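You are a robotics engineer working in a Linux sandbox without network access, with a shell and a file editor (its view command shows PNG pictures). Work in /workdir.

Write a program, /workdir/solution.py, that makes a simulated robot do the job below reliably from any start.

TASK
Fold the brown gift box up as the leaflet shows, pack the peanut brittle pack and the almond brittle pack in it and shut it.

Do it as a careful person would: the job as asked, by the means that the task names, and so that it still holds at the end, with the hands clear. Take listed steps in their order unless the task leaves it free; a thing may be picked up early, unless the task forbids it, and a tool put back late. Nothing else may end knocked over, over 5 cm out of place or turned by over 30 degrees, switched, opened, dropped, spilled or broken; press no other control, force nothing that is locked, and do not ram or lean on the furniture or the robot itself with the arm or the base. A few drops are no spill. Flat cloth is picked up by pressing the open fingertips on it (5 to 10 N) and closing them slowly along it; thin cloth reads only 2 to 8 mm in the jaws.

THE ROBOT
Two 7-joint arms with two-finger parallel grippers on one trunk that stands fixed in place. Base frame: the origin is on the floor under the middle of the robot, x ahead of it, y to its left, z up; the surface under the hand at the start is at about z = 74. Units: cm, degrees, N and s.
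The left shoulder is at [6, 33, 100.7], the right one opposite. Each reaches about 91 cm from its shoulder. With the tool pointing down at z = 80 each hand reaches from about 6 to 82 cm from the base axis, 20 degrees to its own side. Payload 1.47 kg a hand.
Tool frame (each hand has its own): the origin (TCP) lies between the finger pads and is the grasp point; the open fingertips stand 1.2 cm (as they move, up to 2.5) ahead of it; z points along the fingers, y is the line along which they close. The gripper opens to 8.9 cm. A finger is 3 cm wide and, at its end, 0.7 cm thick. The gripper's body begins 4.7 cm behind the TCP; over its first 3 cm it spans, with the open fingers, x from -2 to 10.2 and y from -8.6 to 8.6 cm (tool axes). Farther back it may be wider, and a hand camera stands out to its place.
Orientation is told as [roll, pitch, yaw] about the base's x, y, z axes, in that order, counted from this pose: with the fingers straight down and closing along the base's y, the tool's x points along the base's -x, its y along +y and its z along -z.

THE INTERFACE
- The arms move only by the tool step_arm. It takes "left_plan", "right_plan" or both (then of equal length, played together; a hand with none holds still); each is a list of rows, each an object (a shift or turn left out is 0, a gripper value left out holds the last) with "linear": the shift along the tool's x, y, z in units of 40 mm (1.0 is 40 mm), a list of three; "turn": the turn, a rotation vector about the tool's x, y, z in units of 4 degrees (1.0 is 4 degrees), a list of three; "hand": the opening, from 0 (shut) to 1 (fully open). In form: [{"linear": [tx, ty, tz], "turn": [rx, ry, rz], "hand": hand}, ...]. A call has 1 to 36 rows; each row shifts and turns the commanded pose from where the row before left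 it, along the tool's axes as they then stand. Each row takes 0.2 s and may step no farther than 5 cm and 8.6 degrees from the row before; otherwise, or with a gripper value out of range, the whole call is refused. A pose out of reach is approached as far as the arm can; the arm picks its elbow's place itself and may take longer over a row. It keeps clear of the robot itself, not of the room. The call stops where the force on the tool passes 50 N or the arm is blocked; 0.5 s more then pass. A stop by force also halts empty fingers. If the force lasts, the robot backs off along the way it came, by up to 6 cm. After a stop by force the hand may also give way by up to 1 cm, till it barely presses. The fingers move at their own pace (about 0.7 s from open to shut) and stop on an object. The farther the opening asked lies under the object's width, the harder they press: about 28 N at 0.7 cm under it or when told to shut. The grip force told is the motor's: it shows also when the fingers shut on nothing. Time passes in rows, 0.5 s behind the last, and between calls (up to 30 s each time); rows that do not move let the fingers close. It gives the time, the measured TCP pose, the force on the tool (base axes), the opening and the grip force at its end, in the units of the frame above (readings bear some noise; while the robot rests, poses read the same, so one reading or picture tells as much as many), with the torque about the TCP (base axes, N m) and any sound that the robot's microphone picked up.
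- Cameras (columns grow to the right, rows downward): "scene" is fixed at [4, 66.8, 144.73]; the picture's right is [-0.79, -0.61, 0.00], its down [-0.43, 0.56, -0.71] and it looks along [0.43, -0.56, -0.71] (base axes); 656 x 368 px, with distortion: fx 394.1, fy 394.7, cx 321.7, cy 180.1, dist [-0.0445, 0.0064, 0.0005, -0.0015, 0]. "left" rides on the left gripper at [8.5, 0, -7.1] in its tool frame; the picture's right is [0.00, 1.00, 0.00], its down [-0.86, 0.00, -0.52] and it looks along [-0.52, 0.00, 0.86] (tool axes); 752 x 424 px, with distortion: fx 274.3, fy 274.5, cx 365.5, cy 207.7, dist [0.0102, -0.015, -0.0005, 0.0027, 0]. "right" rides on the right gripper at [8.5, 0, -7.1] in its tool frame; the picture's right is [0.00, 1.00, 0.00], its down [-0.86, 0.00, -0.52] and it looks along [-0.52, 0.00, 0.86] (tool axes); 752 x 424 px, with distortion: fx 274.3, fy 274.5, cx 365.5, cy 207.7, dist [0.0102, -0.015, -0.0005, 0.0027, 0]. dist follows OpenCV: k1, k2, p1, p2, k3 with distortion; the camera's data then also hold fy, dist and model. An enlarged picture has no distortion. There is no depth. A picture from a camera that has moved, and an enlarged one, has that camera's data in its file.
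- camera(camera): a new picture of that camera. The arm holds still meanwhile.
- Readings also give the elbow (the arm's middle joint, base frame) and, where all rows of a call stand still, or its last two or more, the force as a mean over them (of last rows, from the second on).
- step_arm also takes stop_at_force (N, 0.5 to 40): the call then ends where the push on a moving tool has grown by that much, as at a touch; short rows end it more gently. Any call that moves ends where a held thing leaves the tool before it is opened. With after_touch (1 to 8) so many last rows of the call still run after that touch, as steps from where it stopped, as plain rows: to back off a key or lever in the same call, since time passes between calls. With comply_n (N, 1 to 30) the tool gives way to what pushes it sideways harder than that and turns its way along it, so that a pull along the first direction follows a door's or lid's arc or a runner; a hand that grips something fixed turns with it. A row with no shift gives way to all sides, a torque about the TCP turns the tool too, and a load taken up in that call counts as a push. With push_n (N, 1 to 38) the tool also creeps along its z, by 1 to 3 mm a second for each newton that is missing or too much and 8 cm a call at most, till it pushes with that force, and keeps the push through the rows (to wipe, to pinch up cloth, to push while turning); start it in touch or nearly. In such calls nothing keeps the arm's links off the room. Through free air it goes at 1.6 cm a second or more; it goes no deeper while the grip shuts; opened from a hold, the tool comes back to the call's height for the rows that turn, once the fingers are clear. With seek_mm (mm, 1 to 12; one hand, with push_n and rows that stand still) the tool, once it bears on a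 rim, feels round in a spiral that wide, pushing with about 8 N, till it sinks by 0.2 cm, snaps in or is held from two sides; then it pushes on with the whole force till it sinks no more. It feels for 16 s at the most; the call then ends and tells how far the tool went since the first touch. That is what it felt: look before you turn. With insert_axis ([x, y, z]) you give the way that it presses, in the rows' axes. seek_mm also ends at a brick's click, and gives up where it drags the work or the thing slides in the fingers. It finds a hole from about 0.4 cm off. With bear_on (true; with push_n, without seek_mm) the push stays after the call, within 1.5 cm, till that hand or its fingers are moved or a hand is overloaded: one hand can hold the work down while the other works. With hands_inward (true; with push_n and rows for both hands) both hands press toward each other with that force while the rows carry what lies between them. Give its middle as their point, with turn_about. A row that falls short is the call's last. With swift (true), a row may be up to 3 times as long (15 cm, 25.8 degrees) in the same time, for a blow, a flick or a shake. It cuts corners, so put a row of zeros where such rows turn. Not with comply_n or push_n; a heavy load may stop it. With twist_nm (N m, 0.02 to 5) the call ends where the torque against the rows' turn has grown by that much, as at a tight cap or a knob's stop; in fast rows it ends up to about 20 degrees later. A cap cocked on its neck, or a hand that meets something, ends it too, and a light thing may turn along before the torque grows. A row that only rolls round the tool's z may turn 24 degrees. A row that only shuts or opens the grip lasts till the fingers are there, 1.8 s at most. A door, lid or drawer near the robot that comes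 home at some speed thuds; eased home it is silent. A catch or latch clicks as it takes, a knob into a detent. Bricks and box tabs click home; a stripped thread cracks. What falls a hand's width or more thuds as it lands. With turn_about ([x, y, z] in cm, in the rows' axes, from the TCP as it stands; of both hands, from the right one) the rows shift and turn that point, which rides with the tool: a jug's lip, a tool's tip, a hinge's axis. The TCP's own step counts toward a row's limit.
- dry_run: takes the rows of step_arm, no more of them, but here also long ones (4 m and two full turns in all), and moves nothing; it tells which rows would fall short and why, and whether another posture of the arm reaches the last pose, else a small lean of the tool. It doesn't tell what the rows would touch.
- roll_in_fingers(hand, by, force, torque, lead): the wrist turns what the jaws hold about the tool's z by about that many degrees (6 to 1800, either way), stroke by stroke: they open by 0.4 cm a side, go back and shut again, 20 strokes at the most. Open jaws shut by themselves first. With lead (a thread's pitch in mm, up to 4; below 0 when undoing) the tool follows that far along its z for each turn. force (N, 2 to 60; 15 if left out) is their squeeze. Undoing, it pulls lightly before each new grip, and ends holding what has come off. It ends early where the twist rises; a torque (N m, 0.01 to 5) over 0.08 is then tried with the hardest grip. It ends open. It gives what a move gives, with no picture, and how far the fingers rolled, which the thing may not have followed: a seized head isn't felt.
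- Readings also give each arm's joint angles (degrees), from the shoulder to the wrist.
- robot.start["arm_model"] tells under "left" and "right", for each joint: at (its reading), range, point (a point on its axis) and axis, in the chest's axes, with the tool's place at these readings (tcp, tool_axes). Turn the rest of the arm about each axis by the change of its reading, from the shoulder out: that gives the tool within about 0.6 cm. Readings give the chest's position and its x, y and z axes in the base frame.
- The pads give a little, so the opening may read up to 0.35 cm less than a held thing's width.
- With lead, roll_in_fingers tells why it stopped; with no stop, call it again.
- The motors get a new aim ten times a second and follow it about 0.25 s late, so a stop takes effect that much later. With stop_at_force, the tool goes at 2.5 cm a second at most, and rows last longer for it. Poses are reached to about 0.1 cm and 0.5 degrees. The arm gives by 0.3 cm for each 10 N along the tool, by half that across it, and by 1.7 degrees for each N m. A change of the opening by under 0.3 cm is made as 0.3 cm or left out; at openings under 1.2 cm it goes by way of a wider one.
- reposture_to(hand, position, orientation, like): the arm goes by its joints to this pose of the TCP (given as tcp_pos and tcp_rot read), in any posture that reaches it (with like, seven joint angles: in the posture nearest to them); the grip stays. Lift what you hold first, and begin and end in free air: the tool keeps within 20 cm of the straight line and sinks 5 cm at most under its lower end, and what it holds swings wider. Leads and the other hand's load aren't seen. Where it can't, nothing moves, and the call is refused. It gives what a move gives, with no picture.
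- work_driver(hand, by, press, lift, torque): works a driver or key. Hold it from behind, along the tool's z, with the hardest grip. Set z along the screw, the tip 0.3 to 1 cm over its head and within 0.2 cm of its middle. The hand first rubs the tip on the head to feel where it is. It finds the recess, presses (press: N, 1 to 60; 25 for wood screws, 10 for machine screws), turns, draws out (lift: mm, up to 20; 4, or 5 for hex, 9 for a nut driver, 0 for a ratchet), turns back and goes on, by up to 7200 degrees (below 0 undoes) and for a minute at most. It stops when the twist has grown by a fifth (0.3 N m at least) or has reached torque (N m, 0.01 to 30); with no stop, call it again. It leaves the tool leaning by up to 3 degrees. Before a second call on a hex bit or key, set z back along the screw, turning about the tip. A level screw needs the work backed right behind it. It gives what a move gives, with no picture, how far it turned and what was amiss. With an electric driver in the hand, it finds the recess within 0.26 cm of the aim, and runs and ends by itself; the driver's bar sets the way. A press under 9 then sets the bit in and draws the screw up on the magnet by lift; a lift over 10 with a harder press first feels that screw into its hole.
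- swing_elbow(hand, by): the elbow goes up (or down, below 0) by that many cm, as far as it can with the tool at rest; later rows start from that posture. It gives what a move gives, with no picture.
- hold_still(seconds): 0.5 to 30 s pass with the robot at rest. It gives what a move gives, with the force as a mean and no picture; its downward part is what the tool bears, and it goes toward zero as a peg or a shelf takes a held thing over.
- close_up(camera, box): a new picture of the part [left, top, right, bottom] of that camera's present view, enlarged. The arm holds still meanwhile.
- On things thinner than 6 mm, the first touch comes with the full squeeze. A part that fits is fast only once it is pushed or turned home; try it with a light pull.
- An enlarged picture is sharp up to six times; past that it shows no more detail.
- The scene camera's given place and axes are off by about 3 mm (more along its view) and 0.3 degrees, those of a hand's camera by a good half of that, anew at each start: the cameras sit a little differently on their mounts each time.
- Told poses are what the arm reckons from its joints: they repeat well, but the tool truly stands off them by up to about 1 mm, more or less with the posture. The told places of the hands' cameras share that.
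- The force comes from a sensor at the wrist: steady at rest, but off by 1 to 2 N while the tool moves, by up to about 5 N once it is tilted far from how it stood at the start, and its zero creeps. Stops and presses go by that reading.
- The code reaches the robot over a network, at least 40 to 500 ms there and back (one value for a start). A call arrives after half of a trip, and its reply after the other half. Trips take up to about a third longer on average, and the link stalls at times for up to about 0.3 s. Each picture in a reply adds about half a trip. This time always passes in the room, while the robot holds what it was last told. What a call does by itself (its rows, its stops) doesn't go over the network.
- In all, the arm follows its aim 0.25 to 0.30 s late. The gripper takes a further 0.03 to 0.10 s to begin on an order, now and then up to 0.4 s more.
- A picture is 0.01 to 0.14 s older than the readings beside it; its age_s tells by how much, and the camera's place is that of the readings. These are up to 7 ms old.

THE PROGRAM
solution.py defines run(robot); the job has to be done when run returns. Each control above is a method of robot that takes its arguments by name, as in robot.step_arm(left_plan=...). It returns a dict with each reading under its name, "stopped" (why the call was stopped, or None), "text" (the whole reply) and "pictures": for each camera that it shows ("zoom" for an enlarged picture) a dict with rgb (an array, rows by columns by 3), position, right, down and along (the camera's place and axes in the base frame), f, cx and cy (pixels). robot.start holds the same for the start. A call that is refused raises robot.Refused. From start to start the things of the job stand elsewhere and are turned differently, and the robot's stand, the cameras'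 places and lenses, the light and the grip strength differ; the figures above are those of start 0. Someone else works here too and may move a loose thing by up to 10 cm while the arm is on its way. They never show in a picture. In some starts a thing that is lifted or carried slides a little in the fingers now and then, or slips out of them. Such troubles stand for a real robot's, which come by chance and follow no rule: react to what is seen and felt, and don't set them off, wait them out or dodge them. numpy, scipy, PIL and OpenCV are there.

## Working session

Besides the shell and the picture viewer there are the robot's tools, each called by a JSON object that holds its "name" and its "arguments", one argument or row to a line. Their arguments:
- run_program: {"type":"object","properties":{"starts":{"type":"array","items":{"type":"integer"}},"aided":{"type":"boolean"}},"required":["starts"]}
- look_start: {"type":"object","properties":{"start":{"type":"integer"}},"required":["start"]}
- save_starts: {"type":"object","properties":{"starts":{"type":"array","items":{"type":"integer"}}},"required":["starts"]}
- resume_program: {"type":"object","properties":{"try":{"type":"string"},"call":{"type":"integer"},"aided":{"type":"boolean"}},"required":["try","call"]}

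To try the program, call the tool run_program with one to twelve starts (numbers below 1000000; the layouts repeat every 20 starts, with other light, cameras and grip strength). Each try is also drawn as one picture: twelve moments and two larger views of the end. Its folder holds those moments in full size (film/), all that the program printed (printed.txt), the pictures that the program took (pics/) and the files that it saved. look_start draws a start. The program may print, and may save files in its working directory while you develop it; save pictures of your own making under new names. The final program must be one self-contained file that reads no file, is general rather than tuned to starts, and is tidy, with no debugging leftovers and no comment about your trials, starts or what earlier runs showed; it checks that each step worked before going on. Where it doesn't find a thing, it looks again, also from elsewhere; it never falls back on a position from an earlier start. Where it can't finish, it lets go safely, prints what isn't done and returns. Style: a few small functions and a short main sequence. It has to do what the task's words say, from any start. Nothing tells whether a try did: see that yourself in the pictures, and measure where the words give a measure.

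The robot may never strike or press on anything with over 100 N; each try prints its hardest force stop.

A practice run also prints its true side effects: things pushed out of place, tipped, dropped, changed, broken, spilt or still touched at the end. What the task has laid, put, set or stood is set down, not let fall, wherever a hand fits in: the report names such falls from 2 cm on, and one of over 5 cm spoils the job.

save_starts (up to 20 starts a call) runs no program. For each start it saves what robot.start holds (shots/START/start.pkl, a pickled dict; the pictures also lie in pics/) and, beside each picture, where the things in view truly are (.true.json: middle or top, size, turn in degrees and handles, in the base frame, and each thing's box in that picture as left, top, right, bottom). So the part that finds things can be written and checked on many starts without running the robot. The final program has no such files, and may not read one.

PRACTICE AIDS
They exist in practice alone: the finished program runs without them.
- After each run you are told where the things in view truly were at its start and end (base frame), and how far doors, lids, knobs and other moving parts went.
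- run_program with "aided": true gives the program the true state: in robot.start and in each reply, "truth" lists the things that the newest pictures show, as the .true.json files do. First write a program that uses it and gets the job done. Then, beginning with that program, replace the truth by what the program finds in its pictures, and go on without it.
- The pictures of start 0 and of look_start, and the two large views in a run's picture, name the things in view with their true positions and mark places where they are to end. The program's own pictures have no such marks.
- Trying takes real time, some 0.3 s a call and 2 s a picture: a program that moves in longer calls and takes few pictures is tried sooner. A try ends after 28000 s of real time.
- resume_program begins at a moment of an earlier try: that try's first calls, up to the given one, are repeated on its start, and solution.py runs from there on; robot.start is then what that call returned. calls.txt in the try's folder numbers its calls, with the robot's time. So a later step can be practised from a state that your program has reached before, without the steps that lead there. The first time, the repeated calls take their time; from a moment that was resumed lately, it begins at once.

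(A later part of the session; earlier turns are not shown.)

```bash
cd /workdir && wc -l dev/*.py && cat dev/core.py
```

```text
   11 dev/b.py
   66 dev/base.py
  173 dev/core.py
   94 dev/dbg.py
   12 dev/e1.py
   13 dev/e2.py
    3 dev/e3.py
   47 dev/fitc.py
  211 dev/fold.py
  217 dev/fold_061.py
   12 dev/m4.py
  227 dev/main.py
   12 dev/mont.py
   19 dev/rect.py
  186 dev/see.py
   45 dev/smoke.py
   15 dev/top.py
    8 dev/truth.py
   13 dev/util.py
    9 dev/v1.py
   16 dev/v2.py
   15 dev/v3.py
   13 dev/v4.py
   12 dev/v5.py
    9 dev/vv.py
 1458 total
import re

import numpy as np
import cv2
from scipy.ndimage import map_coordinates
from scipy.spatial.transform import Rotation

DOWN = np.diag([-1.0, 1.0, -1.0])
FULL = 8.87
TABLE = 74.0
U, V, UP = np.eye(3)


class Trouble(Exception):
    """A step could not be done."""


def vec(*values):
    return np.array(values, float)


def turn(axis, degrees):
    return Rotation.from_euler(axis, degrees, degrees=True).as_matrix()


def tool(yaw, roll=0.0, pitch=0.0):
    """Fingers down, turned by yaw, then the hand leant toward -y (roll) and +x (pitch)."""
    return turn('y', pitch) @ turn('x', roll) @ turn('z', yaw) @ DOWN


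def tip_reach(width):
    """How far the fingertips stand ahead of the TCP at this opening."""
    return np.sqrt(30.25 - (width / 2 - 0.89) ** 2) - 2.98


class Frame:
    """A place and heading on the table."""

    def __init__(self, x, y, yaw):
        self.origin, self.yaw, self.axes = vec(x, y, TABLE), yaw, turn('z', yaw)

    def point(self, p):
        return self.origin + np.asarray(p, float) @ self.axes.T

    def local(self, p):
        return (np.asarray(p, float) - self.origin) @ self.axes

    def is_near(self, other, distance=0.8, degrees=3):
        return bool(other) and (np.linalg.norm(self.origin - other.origin) < distance
                                and abs((self.yaw - other.yaw + 180) % 360 - 180) < degrees)

    def pose(self, tip, axes, width, pad=(0, 0, 0)):
        """The TCP pose that puts the fingertips' middle, or the edge of the pad facing `pad`, at tip."""
        across = axes[:, 1] * np.sign(axes[:, 1] @ pad) * width / 2
        return self.point(np.asarray(tip, float) + across - axes[:, 2] * tip_reach(width)), self.axes @ axes


class Hand:
    """One arm, with the pose that it was last told."""

    def __init__(self, robot, side):
        self.robot, self.side, self.reply, self.other = robot, side, robot.start, None
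        self.aim = self.measured()
        self.zero, self.camera_error = vec(0, 0, 0), vec(0, 0, 0)
        self.model = arm_model(robot)[side]

    def read(self, name):
        return np.array(self.reply[f'{self.side}_{name}'], float)

    def measured(self):
        return self.read('tcp_pos'), Rotation.from_euler('xyz', self.read('tcp_rot'), degrees=True).as_matrix() @ DOWN

    def route(self, poses, step, swing):
        """The poses, filled in so that each is one row from the one before."""
        route, (p, axes) = [], self.aim
        for goal, goal_axes in poses:
            twist = Rotation.from_matrix(axes.T @ goal_axes).as_rotvec()
            n = int(max(np.linalg.norm(goal - p) / step, np.degrees(np.linalg.norm(twist)) / swing) - 1e-6) + 1
            route += [(p + (goal - p) * i / n, axes @ Rotation.from_rotvec(twist * i / n).as_matrix())
                      for i in range(1, n + 1)]
            p, axes = goal, goal_axes
        return route

    def move(self, *poses, step=3.5, swing=7.0, width=None, settle=0, carrying=False, **options):
        """Go through the poses; tell whether the last was reached. Losing a touched thing stops only a carry."""
        route = self.route(poses, step, swing)
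        route += [route[-1] if route else self.aim] * settle
        while route:
            part = route[:36]
            rows = [{'linear': ((q - p) @ axes / 4).tolist(),
                     'turn': (Rotation.from_matrix(axes.T @ after).as_rotvec(degrees=True) / 4).tolist()}
                    for (p, axes), (q, after) in zip([self.aim] + part, part)]
            if width is not None:
                rows = [dict(row, hand=min(width / FULL, 1.0)) for row in rows]
            self.reply = self.robot.step_arm(**{self.side + '_plan': rows}, **options)
            log(self)
            why = self.reply['stopped'] or ''
            if not why and 'out of reach' not in self.reply['text']:
                self.aim, route = part[-1], route[36:]
                continue
            self.aim = self.measured()
            self.other.resume(self.reply)
            if carrying or 'left the tool' not in why:
                return False
            route = self.route(route[max(int(re.search(r'row (\d+)', why)[1]) - 2, 0):], step, swing)
        return True

    def resume(self, reply):
        """A stop of the other arm slackens this one too: take up the old pose again."""
        self.reply, before = reply, self.aim
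        self.aim = self.measured()
        if np.linalg.norm(before[0] - self.aim[0]) > 0.3:
            self.move(before, step=1)

    def shift(self, *by, **options):
        return self.move((self.aim[0] + by, self.aim[1]), **options)

    def grip(self, width):
        self.move(width=width, settle=4)
        return float(self.read('grip_width'))

    def tare(self):
        self.move(settle=3)
        self.zero = self.read('ft_force')

    def wait(self, seconds):
        self.reply = self.robot.hold_still(seconds=seconds)
        log(self)

    def give(self):
        """How far the tool yields for each newton, as a matrix: a little in each joint and a little all round."""
        model, spin, offset, lines = self.model, np.eye(3), np.zeros(3), []
        for axis, point, by in zip(model['axis'], model['point'], self.read('joint angles') - model['at']):
            axis, point = spin @ axis, spin @ point + offset
            lines.append((axis, point))
            step = Rotation.from_rotvec(axis * by, degrees=True).as_matrix()
            spin, offset = step @ spin, step @ (offset - point) + point
        levers = np.array([np.cross(axis, spin @ model['tcp'] + offset - point) for axis, point in lines])
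        return 12e-6 * levers.T @ levers + 0.018 * np.eye(3)

    def push(self):
        """The force that the tool puts on what it touches."""
        return self.zero - self.read('ft_force')

    def touch(self, way, most, force=2.0, step=0.12):
        """Creep along way, by at most that far, until the tool meets something."""
        for _ in np.arange(0, most, step):
            if self.push() @ way > force:
                return True
            self.shift(*(way * step), settle=2)
        return self.push() @ way > force

    def bear(self, force, rounds=3):
        """Make the tool, which is in touch, push with this force without sliding; less where the arm would bend too far."""
        for _ in range(rounds):
            bent = self.aim[0] - self.measured()[0] + self.give() @ (force - self.push())
            goal = force * min(1, 3.2 / np.linalg.norm(bent))
            if np.linalg.norm(goal - self.push()) > 0.8 + 0.05 * np.linalg.norm(goal):
                self.shift(*(self.give() @ (goal - self.push())), step=0.4, settle=2)
        return np.linalg.norm(goal - self.push()) < 2.5 + 0.15 * np.linalg.norm(goal)

    def swing_to(self, pose, yaw):
        """Go by the joints, elbow up, to a pose in free air; yaw tells how the wrist is to be wound."""
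        p, axes = pose
        sign = 1 if self.side == 'left' else -1
        bearing = np.degrees(np.arctan2(33 - sign * p[1], p[0] - 6))
        like = [bearing, 15, 0, 110, 0, 80, np.clip(bearing - 180 + sign * yaw, -170, 170)]
        rpy = Rotation.from_matrix(axes @ DOWN).as_euler('xyz', degrees=True)
        self.reply = self.robot.reposture_to(hand=self.side, position=p.tolist(), orientation=rpy.tolist(),
                                             like=[float(q) for q in like])
        log(self)
        self.aim = self.measured()
        self.move(pose)
```

```bash
cd /workdir && cat dev/see.py
```

```text
# Right halves of outlines, front to back, as (u, v, height); height 0 starts a stretch that is no firm edge.
FRONT = [(0, -16.95, .3), (3.1, -16.95, 0), (3.2, -17.25, .3), (6.2, -17.25, 0), (6.3, -16.95, .3), (8, -16.95, .3), (8.35, -13, 0)]
SIDES = [(8.9, -13, .3), (11.85, -13, .3), (12.85, -11.05, .3), (12.85, -7.4, 0), (13.05, -7.2, .3), (13.05, 7.45, 0),
         (12.9, 7.6, .3), (12.9, 10.6, .3), (11.9, 12.6, 0)]
LID = [(8.7, 12.6, 0), (10.4, 14.2, .3), (11.85, 16.8, .3), (11.85, 24.3, .3), (8.2, 25.7, 0), (7.7, 26.4, .3), (6.5, 30.1, .3), (0, 30.1, 0)]
BLANK = FRONT + SIDES + LID
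WALLS = [(0, -7.8, 4.75), (8.75, -7.8, 4.5), (8.75, 7.5, 0)]
OPEN, TRAY, RIM = FRONT + [(8.7, -13, 0)] + LID, WALLS + LID, WALLS + [(0, 7.5, 0)]
PACK = [(0, -5.4, 1.8), (2.6, -5.4, 1.8), (2.6, 5.4, 1.8), (0, 5.4, 0)]


def corners(shape):
    """The whole outline of a shape, counterclockwise."""
    half = np.array(shape, float) * (1, 1, 0)
    return np.vstack([half, half[::-1] * (-1, 1, 1)])


def edges(shape):
    """Points along a shape's firm edges, at their heights, and the outward normals there."""
    points, normals = [], []
    for (u, v, height), (u2, v2, _) in zip(shape, shape[1:]):
        length = np.hypot(u2 - u, v2 - v)
        for t in np.arange(0.4, length - 0.3, 0.4) / length if height else []:
            for side in (1, -1):
                points.append((side * (u + t * (u2 - u)), v + t * (v2 - v), height))
                normals.append((side * (v2 - v) / length, (u - u2) / length, 0))
    return np.array(points), np.array(normals)


class View:
    """A picture's colours, as logarithms against those of the table, at places in the room."""

    def __init__(self, picture, error=0):
        self.camera, self.position = picture, picture['position'] + error
        light = np.log(cv2.GaussianBlur(picture['rgb'].astype(np.float32), (0, 0), 0.8) + 3)
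        self.light = light - np.median(light[light[..., 2] >= np.percentile(light[..., 2], 80)], axis=0)
        self.light[self.light.max(axis=2) < -1.65] = np.nan

    def at(self, points):
        """Red, green and blue at these points; not a number where they are out of sight."""
        c = self.camera
        x, y, z = ((points - self.position) @ c[axis] for axis in ('right', 'down', 'along'))
        x, y = np.clip(vec(x, y) / np.maximum(z, 1e-3), -1.6, 1.6)
        (k1, k2, p1, p2, k3), r2 = c.get('dist', [0] * 5), x * x + y * y
        k = 1 + r2 * (k1 + r2 * (k2 + r2 * k3))
        column = c['cx'] + c['f'] * (x * k + 2 * p1 * x * y + p2 * (r2 + 2 * x * x))
        row = c['cy'] + c.get('fy', c['f']) * (y * k + 2 * p2 * x * y + p1 * (r2 + 2 * y * y))
        return [map_coordinates(self.light[..., i], [row, column], order=1, cval=np.nan) for i in range(3)]

    def is_bare(self, points):
        """Whether the table shows through most of these points."""
        return np.mean(brown(*self.at(points)) < 0.5) > 0.5


def brown(r, g, b):
    return np.clip((r - b - 0.1) / 0.2, 0, 1)


def red(r, g, b):
    return np.clip((r - g - 0.22) / 0.15, 0, 1)


def green(r, g, b):
    return np.clip((g - r - 0.02) / 0.1, 0, 1)


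def search(view, colour, shape, height=0.0, cell=0.5, yaws=range(0, 360, 4)):
    """Where on the table a shape is best filled with this colour and ringed by others, and how well."""
    x, y = np.mgrid[5:95:cell, -70:80:cell]
    seen = colour(*view.at(np.stack([x, y, x * 0 + TABLE + height], axis=-1)))
    seen = np.float32(np.nan_to_num(2 * seen - 1))
    outline, best = corners(shape), (-1, None)
    reach = int((np.linalg.norm(outline, axis=1).max() + 3) / cell)
    for yaw in yaws:
        inside = np.zeros((2 * reach + 1,) * 2, np.float32)
        cv2.fillPoly(inside, [np.int32(((outline @ turn('z', yaw).T)[:, 1::-1] / cell + reach) * 16)], 1, shift=4)
        ring = cv2.dilate(inside, np.ones((int(4 / cell) + 1,) * 2)) - inside
        score = cv2.filter2D(seen, -1, inside / inside.sum() - ring / ring.sum(), borderType=cv2.BORDER_CONSTANT) / 2
        i = np.where((x > 27) & (y < 55), score, -1).argmax()
        best = max(best, (score.flat[i], Frame(x.flat[i], y.flat[i], yaw)), key=lambda found: found[0])
    return best[1], best[0]


def refine(view, shape, frame, contrast=lambda r, g, b: b, base=0.0):
    """Fit a shape's outline to the edges near it; also give the share of it that was found."""
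    points, normals = edges(shape)
    for span in (1.6, 1.0, 0.6, 0.4, 0.4):
        p, n = frame.point(points + base * UP), normals @ frame.axes.T
        p[:, 2] -= points[:, 2] * (((view.position - p) * n).sum(axis=1) > 0)
        offsets = np.arange(-span, span + 0.01, 0.04)
        across = lambda by: contrast(*view.at(p[:, None] + n[:, None] * (offsets + by)[:, None]))
        rise = np.nan_to_num(across(0.15) - across(-0.15))
        peak = np.maximum(rise - 0.7 * rise.max(axis=1, keepdims=True), 1e-9)
        miss, sharp = peak @ offsets / peak.sum(axis=1), rise.max(axis=1) > 0.12
        scale = ((view.position - p) * n).sum(axis=1) / (view.position[2] - TABLE)
        slope = np.c_[n[:, :2], np.cross(p - frame.origin, n)[:, 2] * np.pi / 180, scale]
        change = np.zeros(4)
        for _ in range(6):
            weight = sharp / (1 + ((miss - slope @ change) / (0.3 * span)) ** 2)
            change = np.linalg.solve(slope.T * weight ** 2 @ slope + np.diag([.05, .05, .01, 1]), slope.T * weight ** 2 @ miss)
        frame = Frame(*(frame.origin[:2] + change[:2]), frame.yaw + change[2])
        view.position = view.position + change[3] * UP
    DBG[:] = miss, sharp
    return frame, np.mean(sharp & (abs(miss) < 0.25))
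DBG = []


def look(hand, x, y, height, yaw=180):
    """A view straight down on (x, y); the camera then stands out to +x from the hand at yaw 180, to -x at 0."""
    axes = turn('z', yaw) @ tool(0, 0, 31)
    hand.swing_to((vec(x, y, TABLE + height) - axes @ vec(8.5, 0, -7.1), axes), yaw if hand.side == 'left' else yaw - 360)
    return glance(hand)


def glance(hand):
    picture = hand.robot.camera(camera=hand.side)['pictures'][hand.side]
    keep(hand, picture)
    return View(picture, hand.aim[1] @ hand.camera_error)


def locate(view, shape, guess=None):
    """The box's frame, from a guess that is nearly right or else from a search; None if it is not seen."""
    if guess:
        box, found = refine(view, shape, guess)
        print('  refit', (box.origin - guess.origin)[:2], round(box.yaw - guess.yaw, 1), round(found, 2))
        if found > 0.5:
            return box
    yaws = guess.yaw + np.arange(-40, 41, 4) if guess else range(-180, 180, 4)
    box, score = search(view, brown, shape, cell=1, yaws=yaws)
    box, found = refine(view, shape, box)
    print('  search', box.origin[:2], round(box.yaw, 1), round(score, 2), round(found, 2))
    return box if score > 0.4 and found > 0.35 else None


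def survey(hand, shape, guess=None, over=6):
    """Look down on the box, from other places if need be; give its frame and the view."""
    x, y, height = (*guess.point(over * V)[:2], 36) if guess else (48, 18, 42)
    for dx, dy, dz, yaw in [(0, 0, 0, 180), (-5, 8, 5, 180), (0, 4, 5, 0)]:
        view = look(hand, x + dx, y + dy, height + dz, yaw)
        box = locate(view, shape, guess)
        if box:
            return box, view
    raise Trouble('the box was not found')


def calibrate(hand, box):
    """Find the camera's sideways error: it changes sign when the hand turns half round."""
    x, y, _ = box.point(6 * V)
    first, second = (locate(look(hand, x, y, 36, yaw), BLANK, box) for yaw in (0, 180))
    if first and second and np.linalg.norm(first.origin - second.origin) < 1.6:
        hand.camera_error = hand.camera_error + (first.point(6 * V) - second.point(6 * V)) @ hand.aim[1] / 2
    print('camera', hand.camera_error)


def board_edge(view, box):
    """How far to the left the coloured things on the blank's right reach."""
    x, y = np.mgrid[30:72:0.5, -40:box.origin[1]:0.5]
    points = np.stack([x, y, x * 0 + TABLE], axis=-1)
    u, v, _ = np.moveaxis(box.local(points), -1, 0)
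    light = view.at(points)
    taken = (brown(*light) + green(*light) > 0.6) & ((abs(u) > 14) | (abs(v - 6.4) > 24.7))
    return y[cv2.morphologyEx(np.uint8(taken), cv2.MORPH_OPEN, np.ones((4, 4))) > 0].max(initial=-40)


def stands(view, box, hinge, out, length, angle):
    """Whether a flap is folded beyond this angle: the table then shows where its edge would be."""
    edge = arc(hinge, out, UP, length, [angle])[0] + np.outer(np.linspace(-3, 3, 25), np.cross(out, UP))
    return view.is_bare(box.point(edge))


def find_pack(hand, colour, x, y):
    """Look for a pack, first over (x, y), then elsewhere and at last from right above it."""
    for spot in [(x, y), (x - 6, y - 9), (44, 2), (46, -25), (56, -20)]:
        for _ in range(2):
            view = look(hand, *spot, 36)
            pack, score = search(view, colour, PACK, 2, yaws=range(-30, 150, 4))
            pack, found = refine(view, PACK, pack, (lambda r, g, b: g - r) if colour is red else (lambda r, g, b: r - g), 0.6)
            print('  pack', colour.__name__, pack.origin[:2], round(pack.yaw, 1), round(score, 2), round(found, 2))
            if score < 0.25 or found < 0.35:
                break
            if np.linalg.norm(pack.origin[:2] - spot) < 10:
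                return pack
            spot = pack.origin[:2]
    raise Trouble('a pack was not found')
```

```bash
cd /workdir && cat dev/fold.py dev/main.py
```

```text
CARD = 0.3
JAW = 4.4


def pin(hand, box, at, axes, force=30, low=None, width=6):
    """Press the spread fingertips on the box floor."""
    low = low or CARD + abs(axes[2, 0]) * 1.5
    hand.move(box.pose((*at, low + 7), axes, width), width=width)
    hand.move(box.pose((*at, low + 0.6), axes, width))
    hand.tare()
    hand.move(box.pose((*at, low), axes, width), step=0.4, settle=1)
    if not (hand.touch(-UP, 0.8) and hand.bear(-force * UP)):
        raise Trouble('the box could not be held down')


def unpin(hand):
    hand.bear(-8 * UP, rounds=1)
    hand.shift(*(hand.give() @ UP * 16), step=0.5)
    hand.move((hand.aim[0] - 9 * hand.aim[1][:, 2], hand.aim[1]))


def arc(hinge, start, toward, radii, angles):
    """Points round a crease."""
    return [hinge + r * (start * np.cos(a) + toward * np.sin(a)) for r, a in np.broadcast(radii, np.radians(angles))]


def leaning(axes, toward, degrees):
    return Rotation.from_rotvec(np.cross(UP, toward) * degrees, degrees=True).as_matrix() @ axes


def prise(hand, holder, box, hinge, out, length, axes, force, angle=34):
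    """Bend a flat flap up a little, by the friction of a finger pad on its edge; tell how far off its place it lay."""
    edge, way = hinge + out * length, box.axes @ -out
    at = lambda gap, height: box.pose(edge + gap * out + height * UP, axes, FULL, -out)
    angles = np.linspace(4, angle, 9)
    for force in force * vec(1, 1.1, 1.25):
        holder.bear(-36 * UP - way * force / 2)
        hand.move(at(0.6, 7), width=FULL)
        hand.move(at(0.6, 0.6))
        hand.tare()
        hand.move(at(0.6, 0.05), step=0.4, settle=1)
        hand.touch(-UP, 0.8, force=1.5, step=0.1)
        hand.shift(*(way * 0.65), step=0.3, settle=1)
        hand.touch(way, 1.2, force=5, step=0.2)
        hand.bear(way * force - 2.5 * UP)
        off, give = (at(0, 0)[0] - hand.measured()[0]) @ way, hand.give()
        print('   edge off', round(off, 2), 'z', (hand.measured()[0] - at(0, 0)[0])[2].round(2))
        start = hand.aim[0] - give @ (way * force - 1.5 * UP)
        pushes = np.add(arc(0, -out, -UP, force, angles), arc(0, UP, -out, 16 / length, angles))
        hand.move(*[(start + box.axes @ (p - edge) + give @ box.axes @ push, hand.aim[1])
                    for p, push in zip(arc(hinge, out, UP, length, angles), pushes)], step=1.5); show(hand,'flick')
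        held = hand.push() @ way > force / 2
        hand.move(at(0.9, 0.55 * length), step=1.5); show(hand,'off')
        if held and abs(off) < 0.8:
            return off
    raise Trouble('a flap could not be lifted')


def raise_flap(hand, holder, box, hinge, out, length, yaw, angle, hold, force, near=(0, 0, 0)):
    """Fold a flat flap over to this angle and let it spring back; it is prised `near` closer to the holding hand."""
    axes = leaning(tool(yaw), out, 3.3)
    centre = hinge + 0.25 * UP + out * prise(hand, holder, box, hinge + near, out, length, axes, force)
    at = lambda radii, angles: [box.pose(p, axes, JAW, -out) for p in arc(centre, out, UP, length + np.array(radii), angles)]
    hand.move(*at([1.5], 25), width=JAW, settle=2)
    hand.move(*at([0.8, 0], 0))
    hand.move(*at([-0.45, -0.6, -0.75, -0.95, -1.15, -1.35], [4, 10, 18, 29, 45, 60]), step=length / 6); show(hand,'under')
    hand.move(*at(-1.35, np.linspace(75, angle, 5)), settle=1)
    goal = hand.aim[0]
    for _ in range(2):
        hand.shift(*(goal - hand.measured()[0]), step=0.4, settle=1)
    hand.wait(hold); show(hand,'held')
    hand.move(*at([-1.2, -1.2, -1, 0], np.linspace(angle, 45, 5)[1:]))
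    hand.shift(0, 0, 6); show(hand,'back')


def wrap(hand, frame, hinge, start, toward, axes, radius, gap, hold, lead, width=5.8):
    """Push a flap round its crease with one finger, then squeeze it against its panel, which the other one backs."""
    corner = start * 1.5 * abs(start @ axes[:, 0])
    tips = [hinge + lead] + [p + corner - n * CARD / 2 - toward * 0.7 * (n @ toward > 0.2) for p, n in zip(
        arc(hinge, start, toward, radius, range(0, 121, 15)), arc(0, toward, -start, 1, range(0, 121, 15)))]
    path = [frame.pose(tip, axes, width, -toward) for tip in tips]
    away = lambda pose: (pose[0] - 6 * pose[1][:, 2], pose[1])
    hand.move(away(path[0]), width=width)
    hand.move(path[0])
    hand.move(*path[1:], step=0.9); show(hand,'round')
    hand.move(frame.pose(hinge - start * 3 - toward * CARD / 2, axes, gap, toward), width=gap, step=0.8, settle=1); show(hand,'squeeze')
    hand.wait(hold); show(hand,'held')
    hand.move(path[-1], width=width, settle=1)
    hand.move(away(hand.aim), settle=1); show(hand,'rest')


def fold_ear(hand, box, su, sv, axes, gap, hold):
    wrap(hand, box, vec(su * 8.75, sv * 7.33, 2.0), sv * V, -su * U, axes, 3.9, gap, hold, vec(su * 4, sv * 5.4, 0))


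def nudge(hand, box, su, v, yaw):
    """Push a side upright once more."""
    at = lambda u, z: box.pose((su * u, v, z), tool(yaw), JAW, -su * U)
    hand.move(at(10.3, 8), width=JAW)
    hand.move(at(10.3, 3), at(8.55, 3), settle=2)
    hand.move(at(10.3, 3), at(10.3, 8), step=1); show(hand,'nudged')


def raise_front(hand, holder, box):
    """Lift the front wall, with its top and the inner wall still in line, against the ears."""
    at = lambda x, z, lean: box.pose((0, -7.65 - x, z), leaning(tool(180), -V, lean), JAW, V)
    prise(hand, holder, box, vec(0, -12.5, 0), -V, 4.45, leaning(tool(180), -V, 3.3), 14, 48)
    hand.move(at(10.5, 2.5, 10), width=JAW, settle=1)
    hand.move(at(10, 0.35, 10))
    rise = [(6.3 * np.cos(np.radians(a)), 6.3 * np.sin(np.radians(a)), 40 - a / 4) for a in (30, 40, 55, 70, 85, 95)]
    hand.move(*[at(*p) for p in [(9.1, 0.4, 10), (8.2, 1.2, 20), (7.1, 1.8, 30), (5.9, 2.2, 35)] + rise], step=0.7); show(hand,'raised')
    hand.wait(1)
    hand.move(at(3, 6, 15), at(6, 5, 15), at(6, 11, 10)); show(hand,'front')


def roll_front(hand, box):
    """With shut jaws: tip the inner wall over, press the wall's top level, and swing the tabs into their slots."""
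    at = lambda x, z: box.pose((0, -6.15 - x, z), tool(90), 0)
    hand.move(at(10.5, 12), width=0)
    hand.move(at(10.5, 6.5))
    hand.tare()
    hand.move(at(6, 7.5), at(2.5, 8.3), at(0.8, 7.6), at(0.2, 6.4), at(0.4, 5.5), at(0.6, 5), step=0.6); show(hand,'tipped')
    for force in (18, 30):
        hand.bear(box.axes @ V * 1.5 - force * UP, rounds=2); show(hand,'level')
    hand.move(*[at(*p) for p in [(0.2, 3.8), (-1.6, 4), (-3.4, 3.9), (-3.5, 2.6), (-3, 1.5), (-2.3, 1)]], step=0.5); show(hand,'swung')
    hand.move(at(-3, 1.8), at(-3, 9)); show(hand,'off')


def pinch_front(hand, box):
    """Hold the front wall up with one finger, turn the inner wall down with the other, and squeeze them together."""
    def go(x, z, lean, width, **options):
        hand.move(box.pose((0, -7.65 - x, z), leaning(tool(180), -V, lean), width, V), width=width, **options)
    go(5, 10, 20, 7)
    go(4.5, 3, 35, 7)
    hand.tare()
    go(2.3, 3.3, 35, 7, step=1)
    go(0.2, 3.7, 35, 7, step=0.7)
    go(0.2, 3.7, 35, 4.4, settle=2)
    for z, lean, width in [(3.7, 15, 4.1), (3.4, 0, 4.1), (2.3, 0, 3.6), (1.3, 0, 3.1), (0.6, 0, 2.6), (0.6, 0, 2.0), (0.6, 0, 1.4), (0.6, 0, 0.5)]:
        go(0.2, z, lean, width, step=0.4, swing=4, settle=1)
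    show(hand,'pinch %.1f' % hand.read('grip_force'))
    hand.wait(3); show(hand,'wait')
    for z, lean in [(0.9, 6), (0.6, -6), (0.9, 8), (0.6, -6), (0.9, 8), (0.6, 0)]:
        if hand.read('grip_width') > 1.2:
            go(0.2, z, lean, 0.5, swing=2, settle=2); show(hand,'rock %d' % lean)
    hand.grip(3.5); show(hand,'open')
    hand.shift(0, 0, 9); show(hand,'up')


def heel(box, v, z, lean):
    """The pose of shut jaws that lean back over the lid, with the fingertips' front edge at (v, z)."""
    axes = tool(270, -lean)
    return box.pose(vec(0, v, z) + 1.5 * axes[:, 0], axes, 0)


def on_lid(wall, lid, reach):
    """The (v, z) of the lid's outer face this far from its crease, with the back wall and the lid folded so far."""
    a, b = np.radians([wall, wall + lid])
    return vec(7.65 + 4.55 * np.cos(a) + reach * np.cos(b) + 0.15 * np.sin(b),
               0.15 + 4.55 * np.sin(a) + reach * np.sin(b) - 0.15 * np.cos(b))


def lift_lid(hand, box, length):
    """Bend the lid up off the table a little, by the friction of the shut jaws on its far edge."""
    far = 12.2 + length
    hand.move(heel(box, far + 4, 8, -1), width=0)
    hand.move(heel(box, far + 4, 0.5, -1))
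    hand.tare()
    hand.touch(-UP, 1.2, force=1.5, step=0.15)
    hand.shift(*(box.axes @ vec(0, -3.6, 0.04)), step=0.7, settle=2); show(hand,'near')
    hand.touch(box.axes @ -V, 2, force=5.5, step=0.15)
    slack = box.local(hand.aim[0] - heel(box, far, 0, -1)[0] + box.origin)[1:]
    print('slack', slack)
    for bend in range(10, 41, 10):
        hand.move(heel(box, *(on_lid(0, bend, length) + slack * (1, 1 + bend / 20)), -1), step=0.7); show(hand,'bend%d'%bend)
    hand.move(heel(box, far + 4, 10, 5), step=1); show(hand,'off')


def raise_lid(hand, box, length, end):
    """Get behind the lid's raised edge and push it up, sliding outward so that the back wall is what bends."""
    far = 12.2 + length
    hand.move(heel(box, far + 4, 8, 25), width=0)
    hand.move(heel(box, far + 3, 1.5, 25), heel(box, far - 1.5, 1.5, 25), heel(box, far - 4, 2, 35), step=1, swing=4); show(hand,'under')
    angles = np.linspace(18, end, 6)
    for a, p in zip(angles, arc(7.65 * V, V, UP, length + 0.6 + angles / 70, angles)):
        hand.move(heel(box, *p[1:], 35), step=1); show(hand,'polar%d'%a)
    hand.wait(3); show(hand,'held')
    hand.move(heel(box, 8, 18, 35), heel(box, 18, 17, 35), heel(box, 27, 14, 35), step=1.5); show(hand,'away')


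def shut_lid(hand, guide, box):
    """One hand folds the lid down while the other, from holding the front wall, steers the tuck in behind it."""
    def push(*keys):
        hand.move(*[heel(box, *on_lid(wall, lid, reach), lean) for wall, lid, reach, lean in keys], step=0.6, swing=3); show(hand,str(keys[-1]))
    upright = lambda v, z: box.pose((0, v - 1.5, z), tool(90), 6)
    hand.move(heel(box, 26, 5.5, 45), heel(box, 15, 5.5, 45), step=1.5); show(hand,'low')
    push((55, 20, 3.3, 42), (75, 25, 3.6, 32), (88, 28, 3.8, 25))
    push((91, 38, 4, 20), (91, 48, 4.3, 20), (91, 58, 4.6, 20))
    push((91, 69, 5, 15))
    guide.bear(-5 * UP, rounds=1)
    guide.move(box.pose((0, -10, 5.5), tool(90, 25), 6), upright(-10, 6.8), step=0.8, swing=4); show(guide,'stand')
    guide.tare()
    for v, z in [(-9,6.7),(-8.2,6.3),(-7.4,5.7),(-6.45,5.1)]:
        guide.move(upright(v, z), step=0.5); show(guide,'in')
    guide.touch(-UP, 0.8); guide.bear(-8 * UP, rounds=1); show(guide,'hold')
    push((91, 75, 5.1, 10))
    push((91, 80, 5.2, 6))
    guide.move(upright(-6.6, 5.1), upright(-8, 5.3), step=0.5); show(guide,'back')
    push((91, 86, 5.3, 3))
    push((91, 92, 5.3, 0))


def drag(hand, box, goal, edge):
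    """Slide the flat blank under the fingertips. It turns only while it slides, and half as far as they do."""
    by = np.clip((goal.yaw - box.yaw + 180) % 360 - 180, -45, 45)
    swept = np.vstack([corners(BLANK) @ turn('z', box.yaw + by * t).T for t in np.linspace(0, 1.2, 7)])
    spot = vec(min(max(goal.origin[0], 20 - swept[:, 0].min()), 69 - swept[:, 0].max()),
               max(goal.origin[1], edge + 4.5 - swept[:, 1].min()), TABLE)
    x, y, _ = box.origin + 1.15 * (spot - box.origin)
    turns = np.linspace(0, 1.9 * by, int(abs(by) * 1.3) + 3)
    path = [Frame(x + 1.5 * np.cos(i * np.pi / 4), y + 1.5 * np.sin(i * np.pi / 4), box.yaw + a) for i, a in enumerate(turns)]
    pin(hand, box, (0, 0), tool(180 - by - box.yaw), 7, width=FULL)
    tcp, axes = box.local(hand.aim[0]), box.axes.T @ hand.aim[1]
    hand.move(*[(f.point(tcp), f.axes @ axes) for f in path + [Frame(x, y, path[-1].yaw)]], step=1.5, settle=2); show(hand,'dragged')
    unpin(hand)


def hold(hand, eye, box, shape, at, lean, force, low=None):
    """Pin the box with one hand while the other watches that it is still there; give its frame."""
    for _ in range(3):
        box, _ = survey(eye, shape, box)
        hand.move(box.pose((*at, 12), tool(90, lean), 6), width=6)
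        if not box.is_near(locate(glance(eye), shape, box)):
            continue
        pin(hand, box, at, tool(90, lean), force, low); show(hand,'pinned')
        seen = locate(glance(eye), shape, box)
        if box.is_near(seen):
            return seen
        unpin(hand)
    raise Trouble('the box did not stay where it was')


def lay_out(left, right, box):
    """Bring the flat blank to where both hands reach it, with its lid to the left, and hold it there."""
    for _ in range(14):
        look(right, 46, -28, 36) if right.aim[0][1] > -27 or _ == 0 else None
        box, view = survey(left, BLANK)
        edge = board_edge(view, box)
        y = max(19, edge + 22.5)
        goal = Frame(48 - (y - 19) / 2, y, 1)
        if not goal.is_near(box, 1.5, 4):
            drag(left, box, goal, edge)
            continue
        calibrate(left, box)
        right.swing_to(box.pose((0, -14, 18), tool(90, 33), 6), -270)
        box = hold(right, left, box, BLANK, (0, -3), 33, 30)
        if goal.is_near(box, 3, 6):
            return box
        unpin(right)
    raise Trouble('the flat box could not be slid into place')


def fold_sides(left, right, box):
    for side in (1, -1):
        hinge, out = vec(side * 8.6, 2.5, 0), side * U
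        left.swing_to(box.pose((side * 10, 9, 20), tool(270), FULL), 270)
        left.move(box.pose((side * 10, 8, 12), tool(270), FULL))
        raise_flap(left, right, box, hinge, out, 4.45, 270, 150, 10, 14, -1.9 * V)
        right.bear(-20 * UP)
        box, view = survey(left, OPEN, box)
        print('stands', [a for a in range(50, 100) if stands(view, box, hinge, out, 4.45, a)][-1:])
    return box


def fold_ears(left, right, box):
    left.swing_to(box.pose((0, 14, 20), tool(270, -15), FULL), 270)
    for side in (1, -1):
        fold_ear(left, box, side, 1, tool(270, -15), 2.2, 3)
    pin(left, box, (0, 3.5), tool(270, -35), 20); show(left,'pinned')
    unpin(right)
    right.move(box.pose((0, -14, 12), tool(90, 15), 6))
    for side in (1, -1):
        fold_ear(right, box, side, -1, tool(90, 15), 2.2, 3)
    for side in (1, -1):
        nudge(right, box, side, -4.5, 90)
    return box


def fold_front(left, right, box):
    right.move(box.pose((0, -15, 12), tool(180), FULL))
    raise_front(right, left, box)
    left.bear(box.axes @ V * 3 - 28 * UP)
    roll_front(right, box)
    return box


def lock_front(left, right, box):
    pinch_front(right, box)
    right.move(box.pose((0, -7.3, 8), tool(180), 0), width=0, settle=2)
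    right.move(box.pose((0, -7.3, 5.3), tool(180), 0), step=1)
    right.tare()
    right.touch(-UP, 1.2)
    for force in (20, 30):
        right.bear(-force * UP); show(right,'press')
    right.bear(-3 * UP, rounds=1)
    print('top', box.local(right.measured()[0])[2] - tip_reach(0))
    right.shift(0, 0, 4)
    return box


def slide_tray(left, right, box):
    """Take the front wall between the fingers and draw the box over the table."""
    goal = Frame(46, box.origin[1] - 7, 0)
    at = lambda frame, z, width: frame.pose((0, -7.27, z), tool(180), width)
    right.move(at(box, 8, 1), width=4, settle=1)
    right.move(at(box, 2, 1))
    right.grip(0.8); show(right,'pinch')
    unpin(left)
    left.move(box.pose((0, 23, 14), tool(270), 6))
    right.move(at(goal, 2, 1), step=0.8, swing=2, settle=1); show(right,'slid')
    right.grip(3)
    right.move(at(goal, 9, 1), goal.pose((0, -12, 13), tool(90, 25), 6))
    return hold(right, left, goal, TRAY, (0, -8.5), 25, 20, 4.4)


def fold_back(left, right, box):
    left.swing_to(box.pose((0, 30, 20), tool(270), 0), 270)
    lift_lid(left, box, 17.9)
    raise_lid(left, box, 17.9, 124)
    return box


def lay_back(left, right, box):
    at = lambda v, z: heel(box, v - 3, z, 0)
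    left.move(at(32, 16), at(30, 26), at(10, 26), at(9, 18)); show(left,'inside')
    for a in (70, 50, 30, 15, 5):
        left.move(*[at(*p[1:]) for p in arc(7.65 * V + 0.3 * UP, V, UP, 17.5, [a + 7, a])], step=1.5); show(left,'back%d'%a)
    left.tare()
    left.move(at(25.15, 0.8), step=0.5)
    left.touch(-UP, 1, force=4); show(left,'touch')
    left.bear(-12 * UP); show(left,'flat')
    left.wait(5)
    unpin(right); show(right,'free')
    return box


def fold_flaps(left, right, box):
    right.move(box.pose((0, 12, 14), tool(90, 33), 6))
    pin(right, box, (0, 16.6), tool(90, 33)); show(right,'pinned')
    unpin(left)
    box, _ = survey(left, [(0, 12.6, 0)] + LID, box, 30)
    left.swing_to(box.pose((0, 30, 20), tool(270), FULL), 270)
    for side in (1, -1):
        left.move(box.pose((side * 9, 26, 10), tool(270), FULL))
        raise_flap(left, right, box, vec(side * 8.2, 22.2, 0), side * U, 3.65, 270, 168, 4, 14, -1.9 * V)
        left.move(box.pose((side * 9, 27, 10), tool(270), FULL))
    left.move(box.pose((-4, 30, 11), tool(270), FULL), box.pose((0, 30, 11), tool(180), FULL))
    raise_flap(left, right, box, vec(0, 26.4, 0), V, 3.7, 180, 103, 0.5, 16)
    left.move(box.pose((0, 32, 14), tool(180), FULL))
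    return box


def open_lid(left, right, box):
    unpin(right); show(right,'free')
    right.move(box.pose((0, 8, 16), tool(90, 33), 6), box.pose((0, -12, 14), tool(90, 25), 6))
    box = hold(right, left, box, RIM, (0, -8.5), 25, 20, 4.4)
    left.swing_to(box.pose((0, 32, 22), tool(270), 0), 270)
    raise_lid(left, box, 14.35, 118)
    return box


def pick(hand, pack, colour):
    """Take a pack across its width, if it is still where it was seen; tell whether it is held."""
    at = lambda z: pack.pose((0, 0, z), tool(90), 5.2)
    hand.swing_to(at(14), pack.yaw - 270)
    hand.move(at(9), width=7.4, settle=2)
    seen, score = search(glance(hand), colour, PACK, 1.8, yaws=[pack.yaw])
    print('  near', (seen.origin - pack.origin)[:2], round(score, 2))
    if score < 0.2 or not pack.is_near(seen, 1.6):
        return False
    if hand.move(at(1.1), step=1, stop_at_force=8) and hand.grip(4.8) > 4.9 and hand.read('grip_force') > 8:
        show(hand,'grasp %.1f' % hand.read('grip_force'))
        return True
    hand.grip(7.4)
    hand.move(at(9))
    return False


def put_in(hand, eye, box, u):
    """Carry a held pack low to the box, lift it over the front wall and set it down on the floor."""
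    at = lambda v, z: box.pose((u, v, z), tool(90), 5.2)
    height = 6.5 if np.linalg.norm(box.local(hand.aim[0])[:2]) < 16 else 4.1
    held = hand.shift(0, 0, height - 1.1, step=1, carrying=True) and hand.move(at(-15, height), step=2, swing=6, carrying=True); show(hand,'carried %.1f' % hand.read('grip_force'))
    box = locate(glance(eye), RIM, box) or box
    if held and hand.move(at(-15, 6.5), at(0.3, 6.5), at(0.3, 2.6), step=1.5, carrying=True):
        hand.tare()
        hand.touch(-UP, 2.3, step=0.15); show(hand,'down')
    hand.grip(6.1)
    hand.shift(0, 0, 10, step=1.5); show(hand,'off')


def pack(left, right, box):
    unpin(right)
    for colour, u in ((red, 3.45), (green, -3.45)):
        spot = (46, -22)
        for _ in range(6):
            box, _ = survey(left, RIM, box, 26)
            item = find_pack(right, colour, *spot)
            spot = item.origin[:2]
            print('  in box', box.local(item.origin)[:2], round(item.yaw - box.yaw, 1))
            if Frame(*box.point((u, 0.3, 0))[:2], box.yaw).is_near(item, 1, 8):
                break
            if pick(right, item, colour):
                put_in(right, left, box, u)
                spot = box.point(-5 * V)[:2]
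        else:
            raise Trouble('a pack could not be put in')
    return box


def shut(left, right, box):
    right.swing_to(box.pose((0, -14, 18), tool(90, 25), 6), -270)
    box = hold(right, left, box, RIM, (0, -8.5), 25, 20, 4.4)
    left.swing_to(box.pose((0, 32, 26), tool(270), 0), 270)
    left.move(heel(box, 27, 14, 35), width=0)
    shut_lid(left, right, box)
    left.shift(0, 0, 12, step=0.8); show(left,'off')
    unpin(right)
    look(right, 46, -28, 36)
    left.wait(5); show(left,'rest')
    x, y, _ = box.point((-8, -3, 0))
    view = look(left, x, y, 30)
    print('lid below', [z for z in np.arange(4, 9, 0.1).round(1) if view.is_bare(box.point([(8.2, v, z) for v in np.linspace(-6, -3, 12)]))][:1])
    return box


STEPS = [(lay_out, ''), (fold_sides, ''), (fold_ears, ''), (fold_front, ''), (lock_front, ''), (slide_tray, ''), (fold_back, ''), (lay_back, ''), (fold_flaps, ''), (open_lid, ''), (pack, ''), (shut, '')]
```

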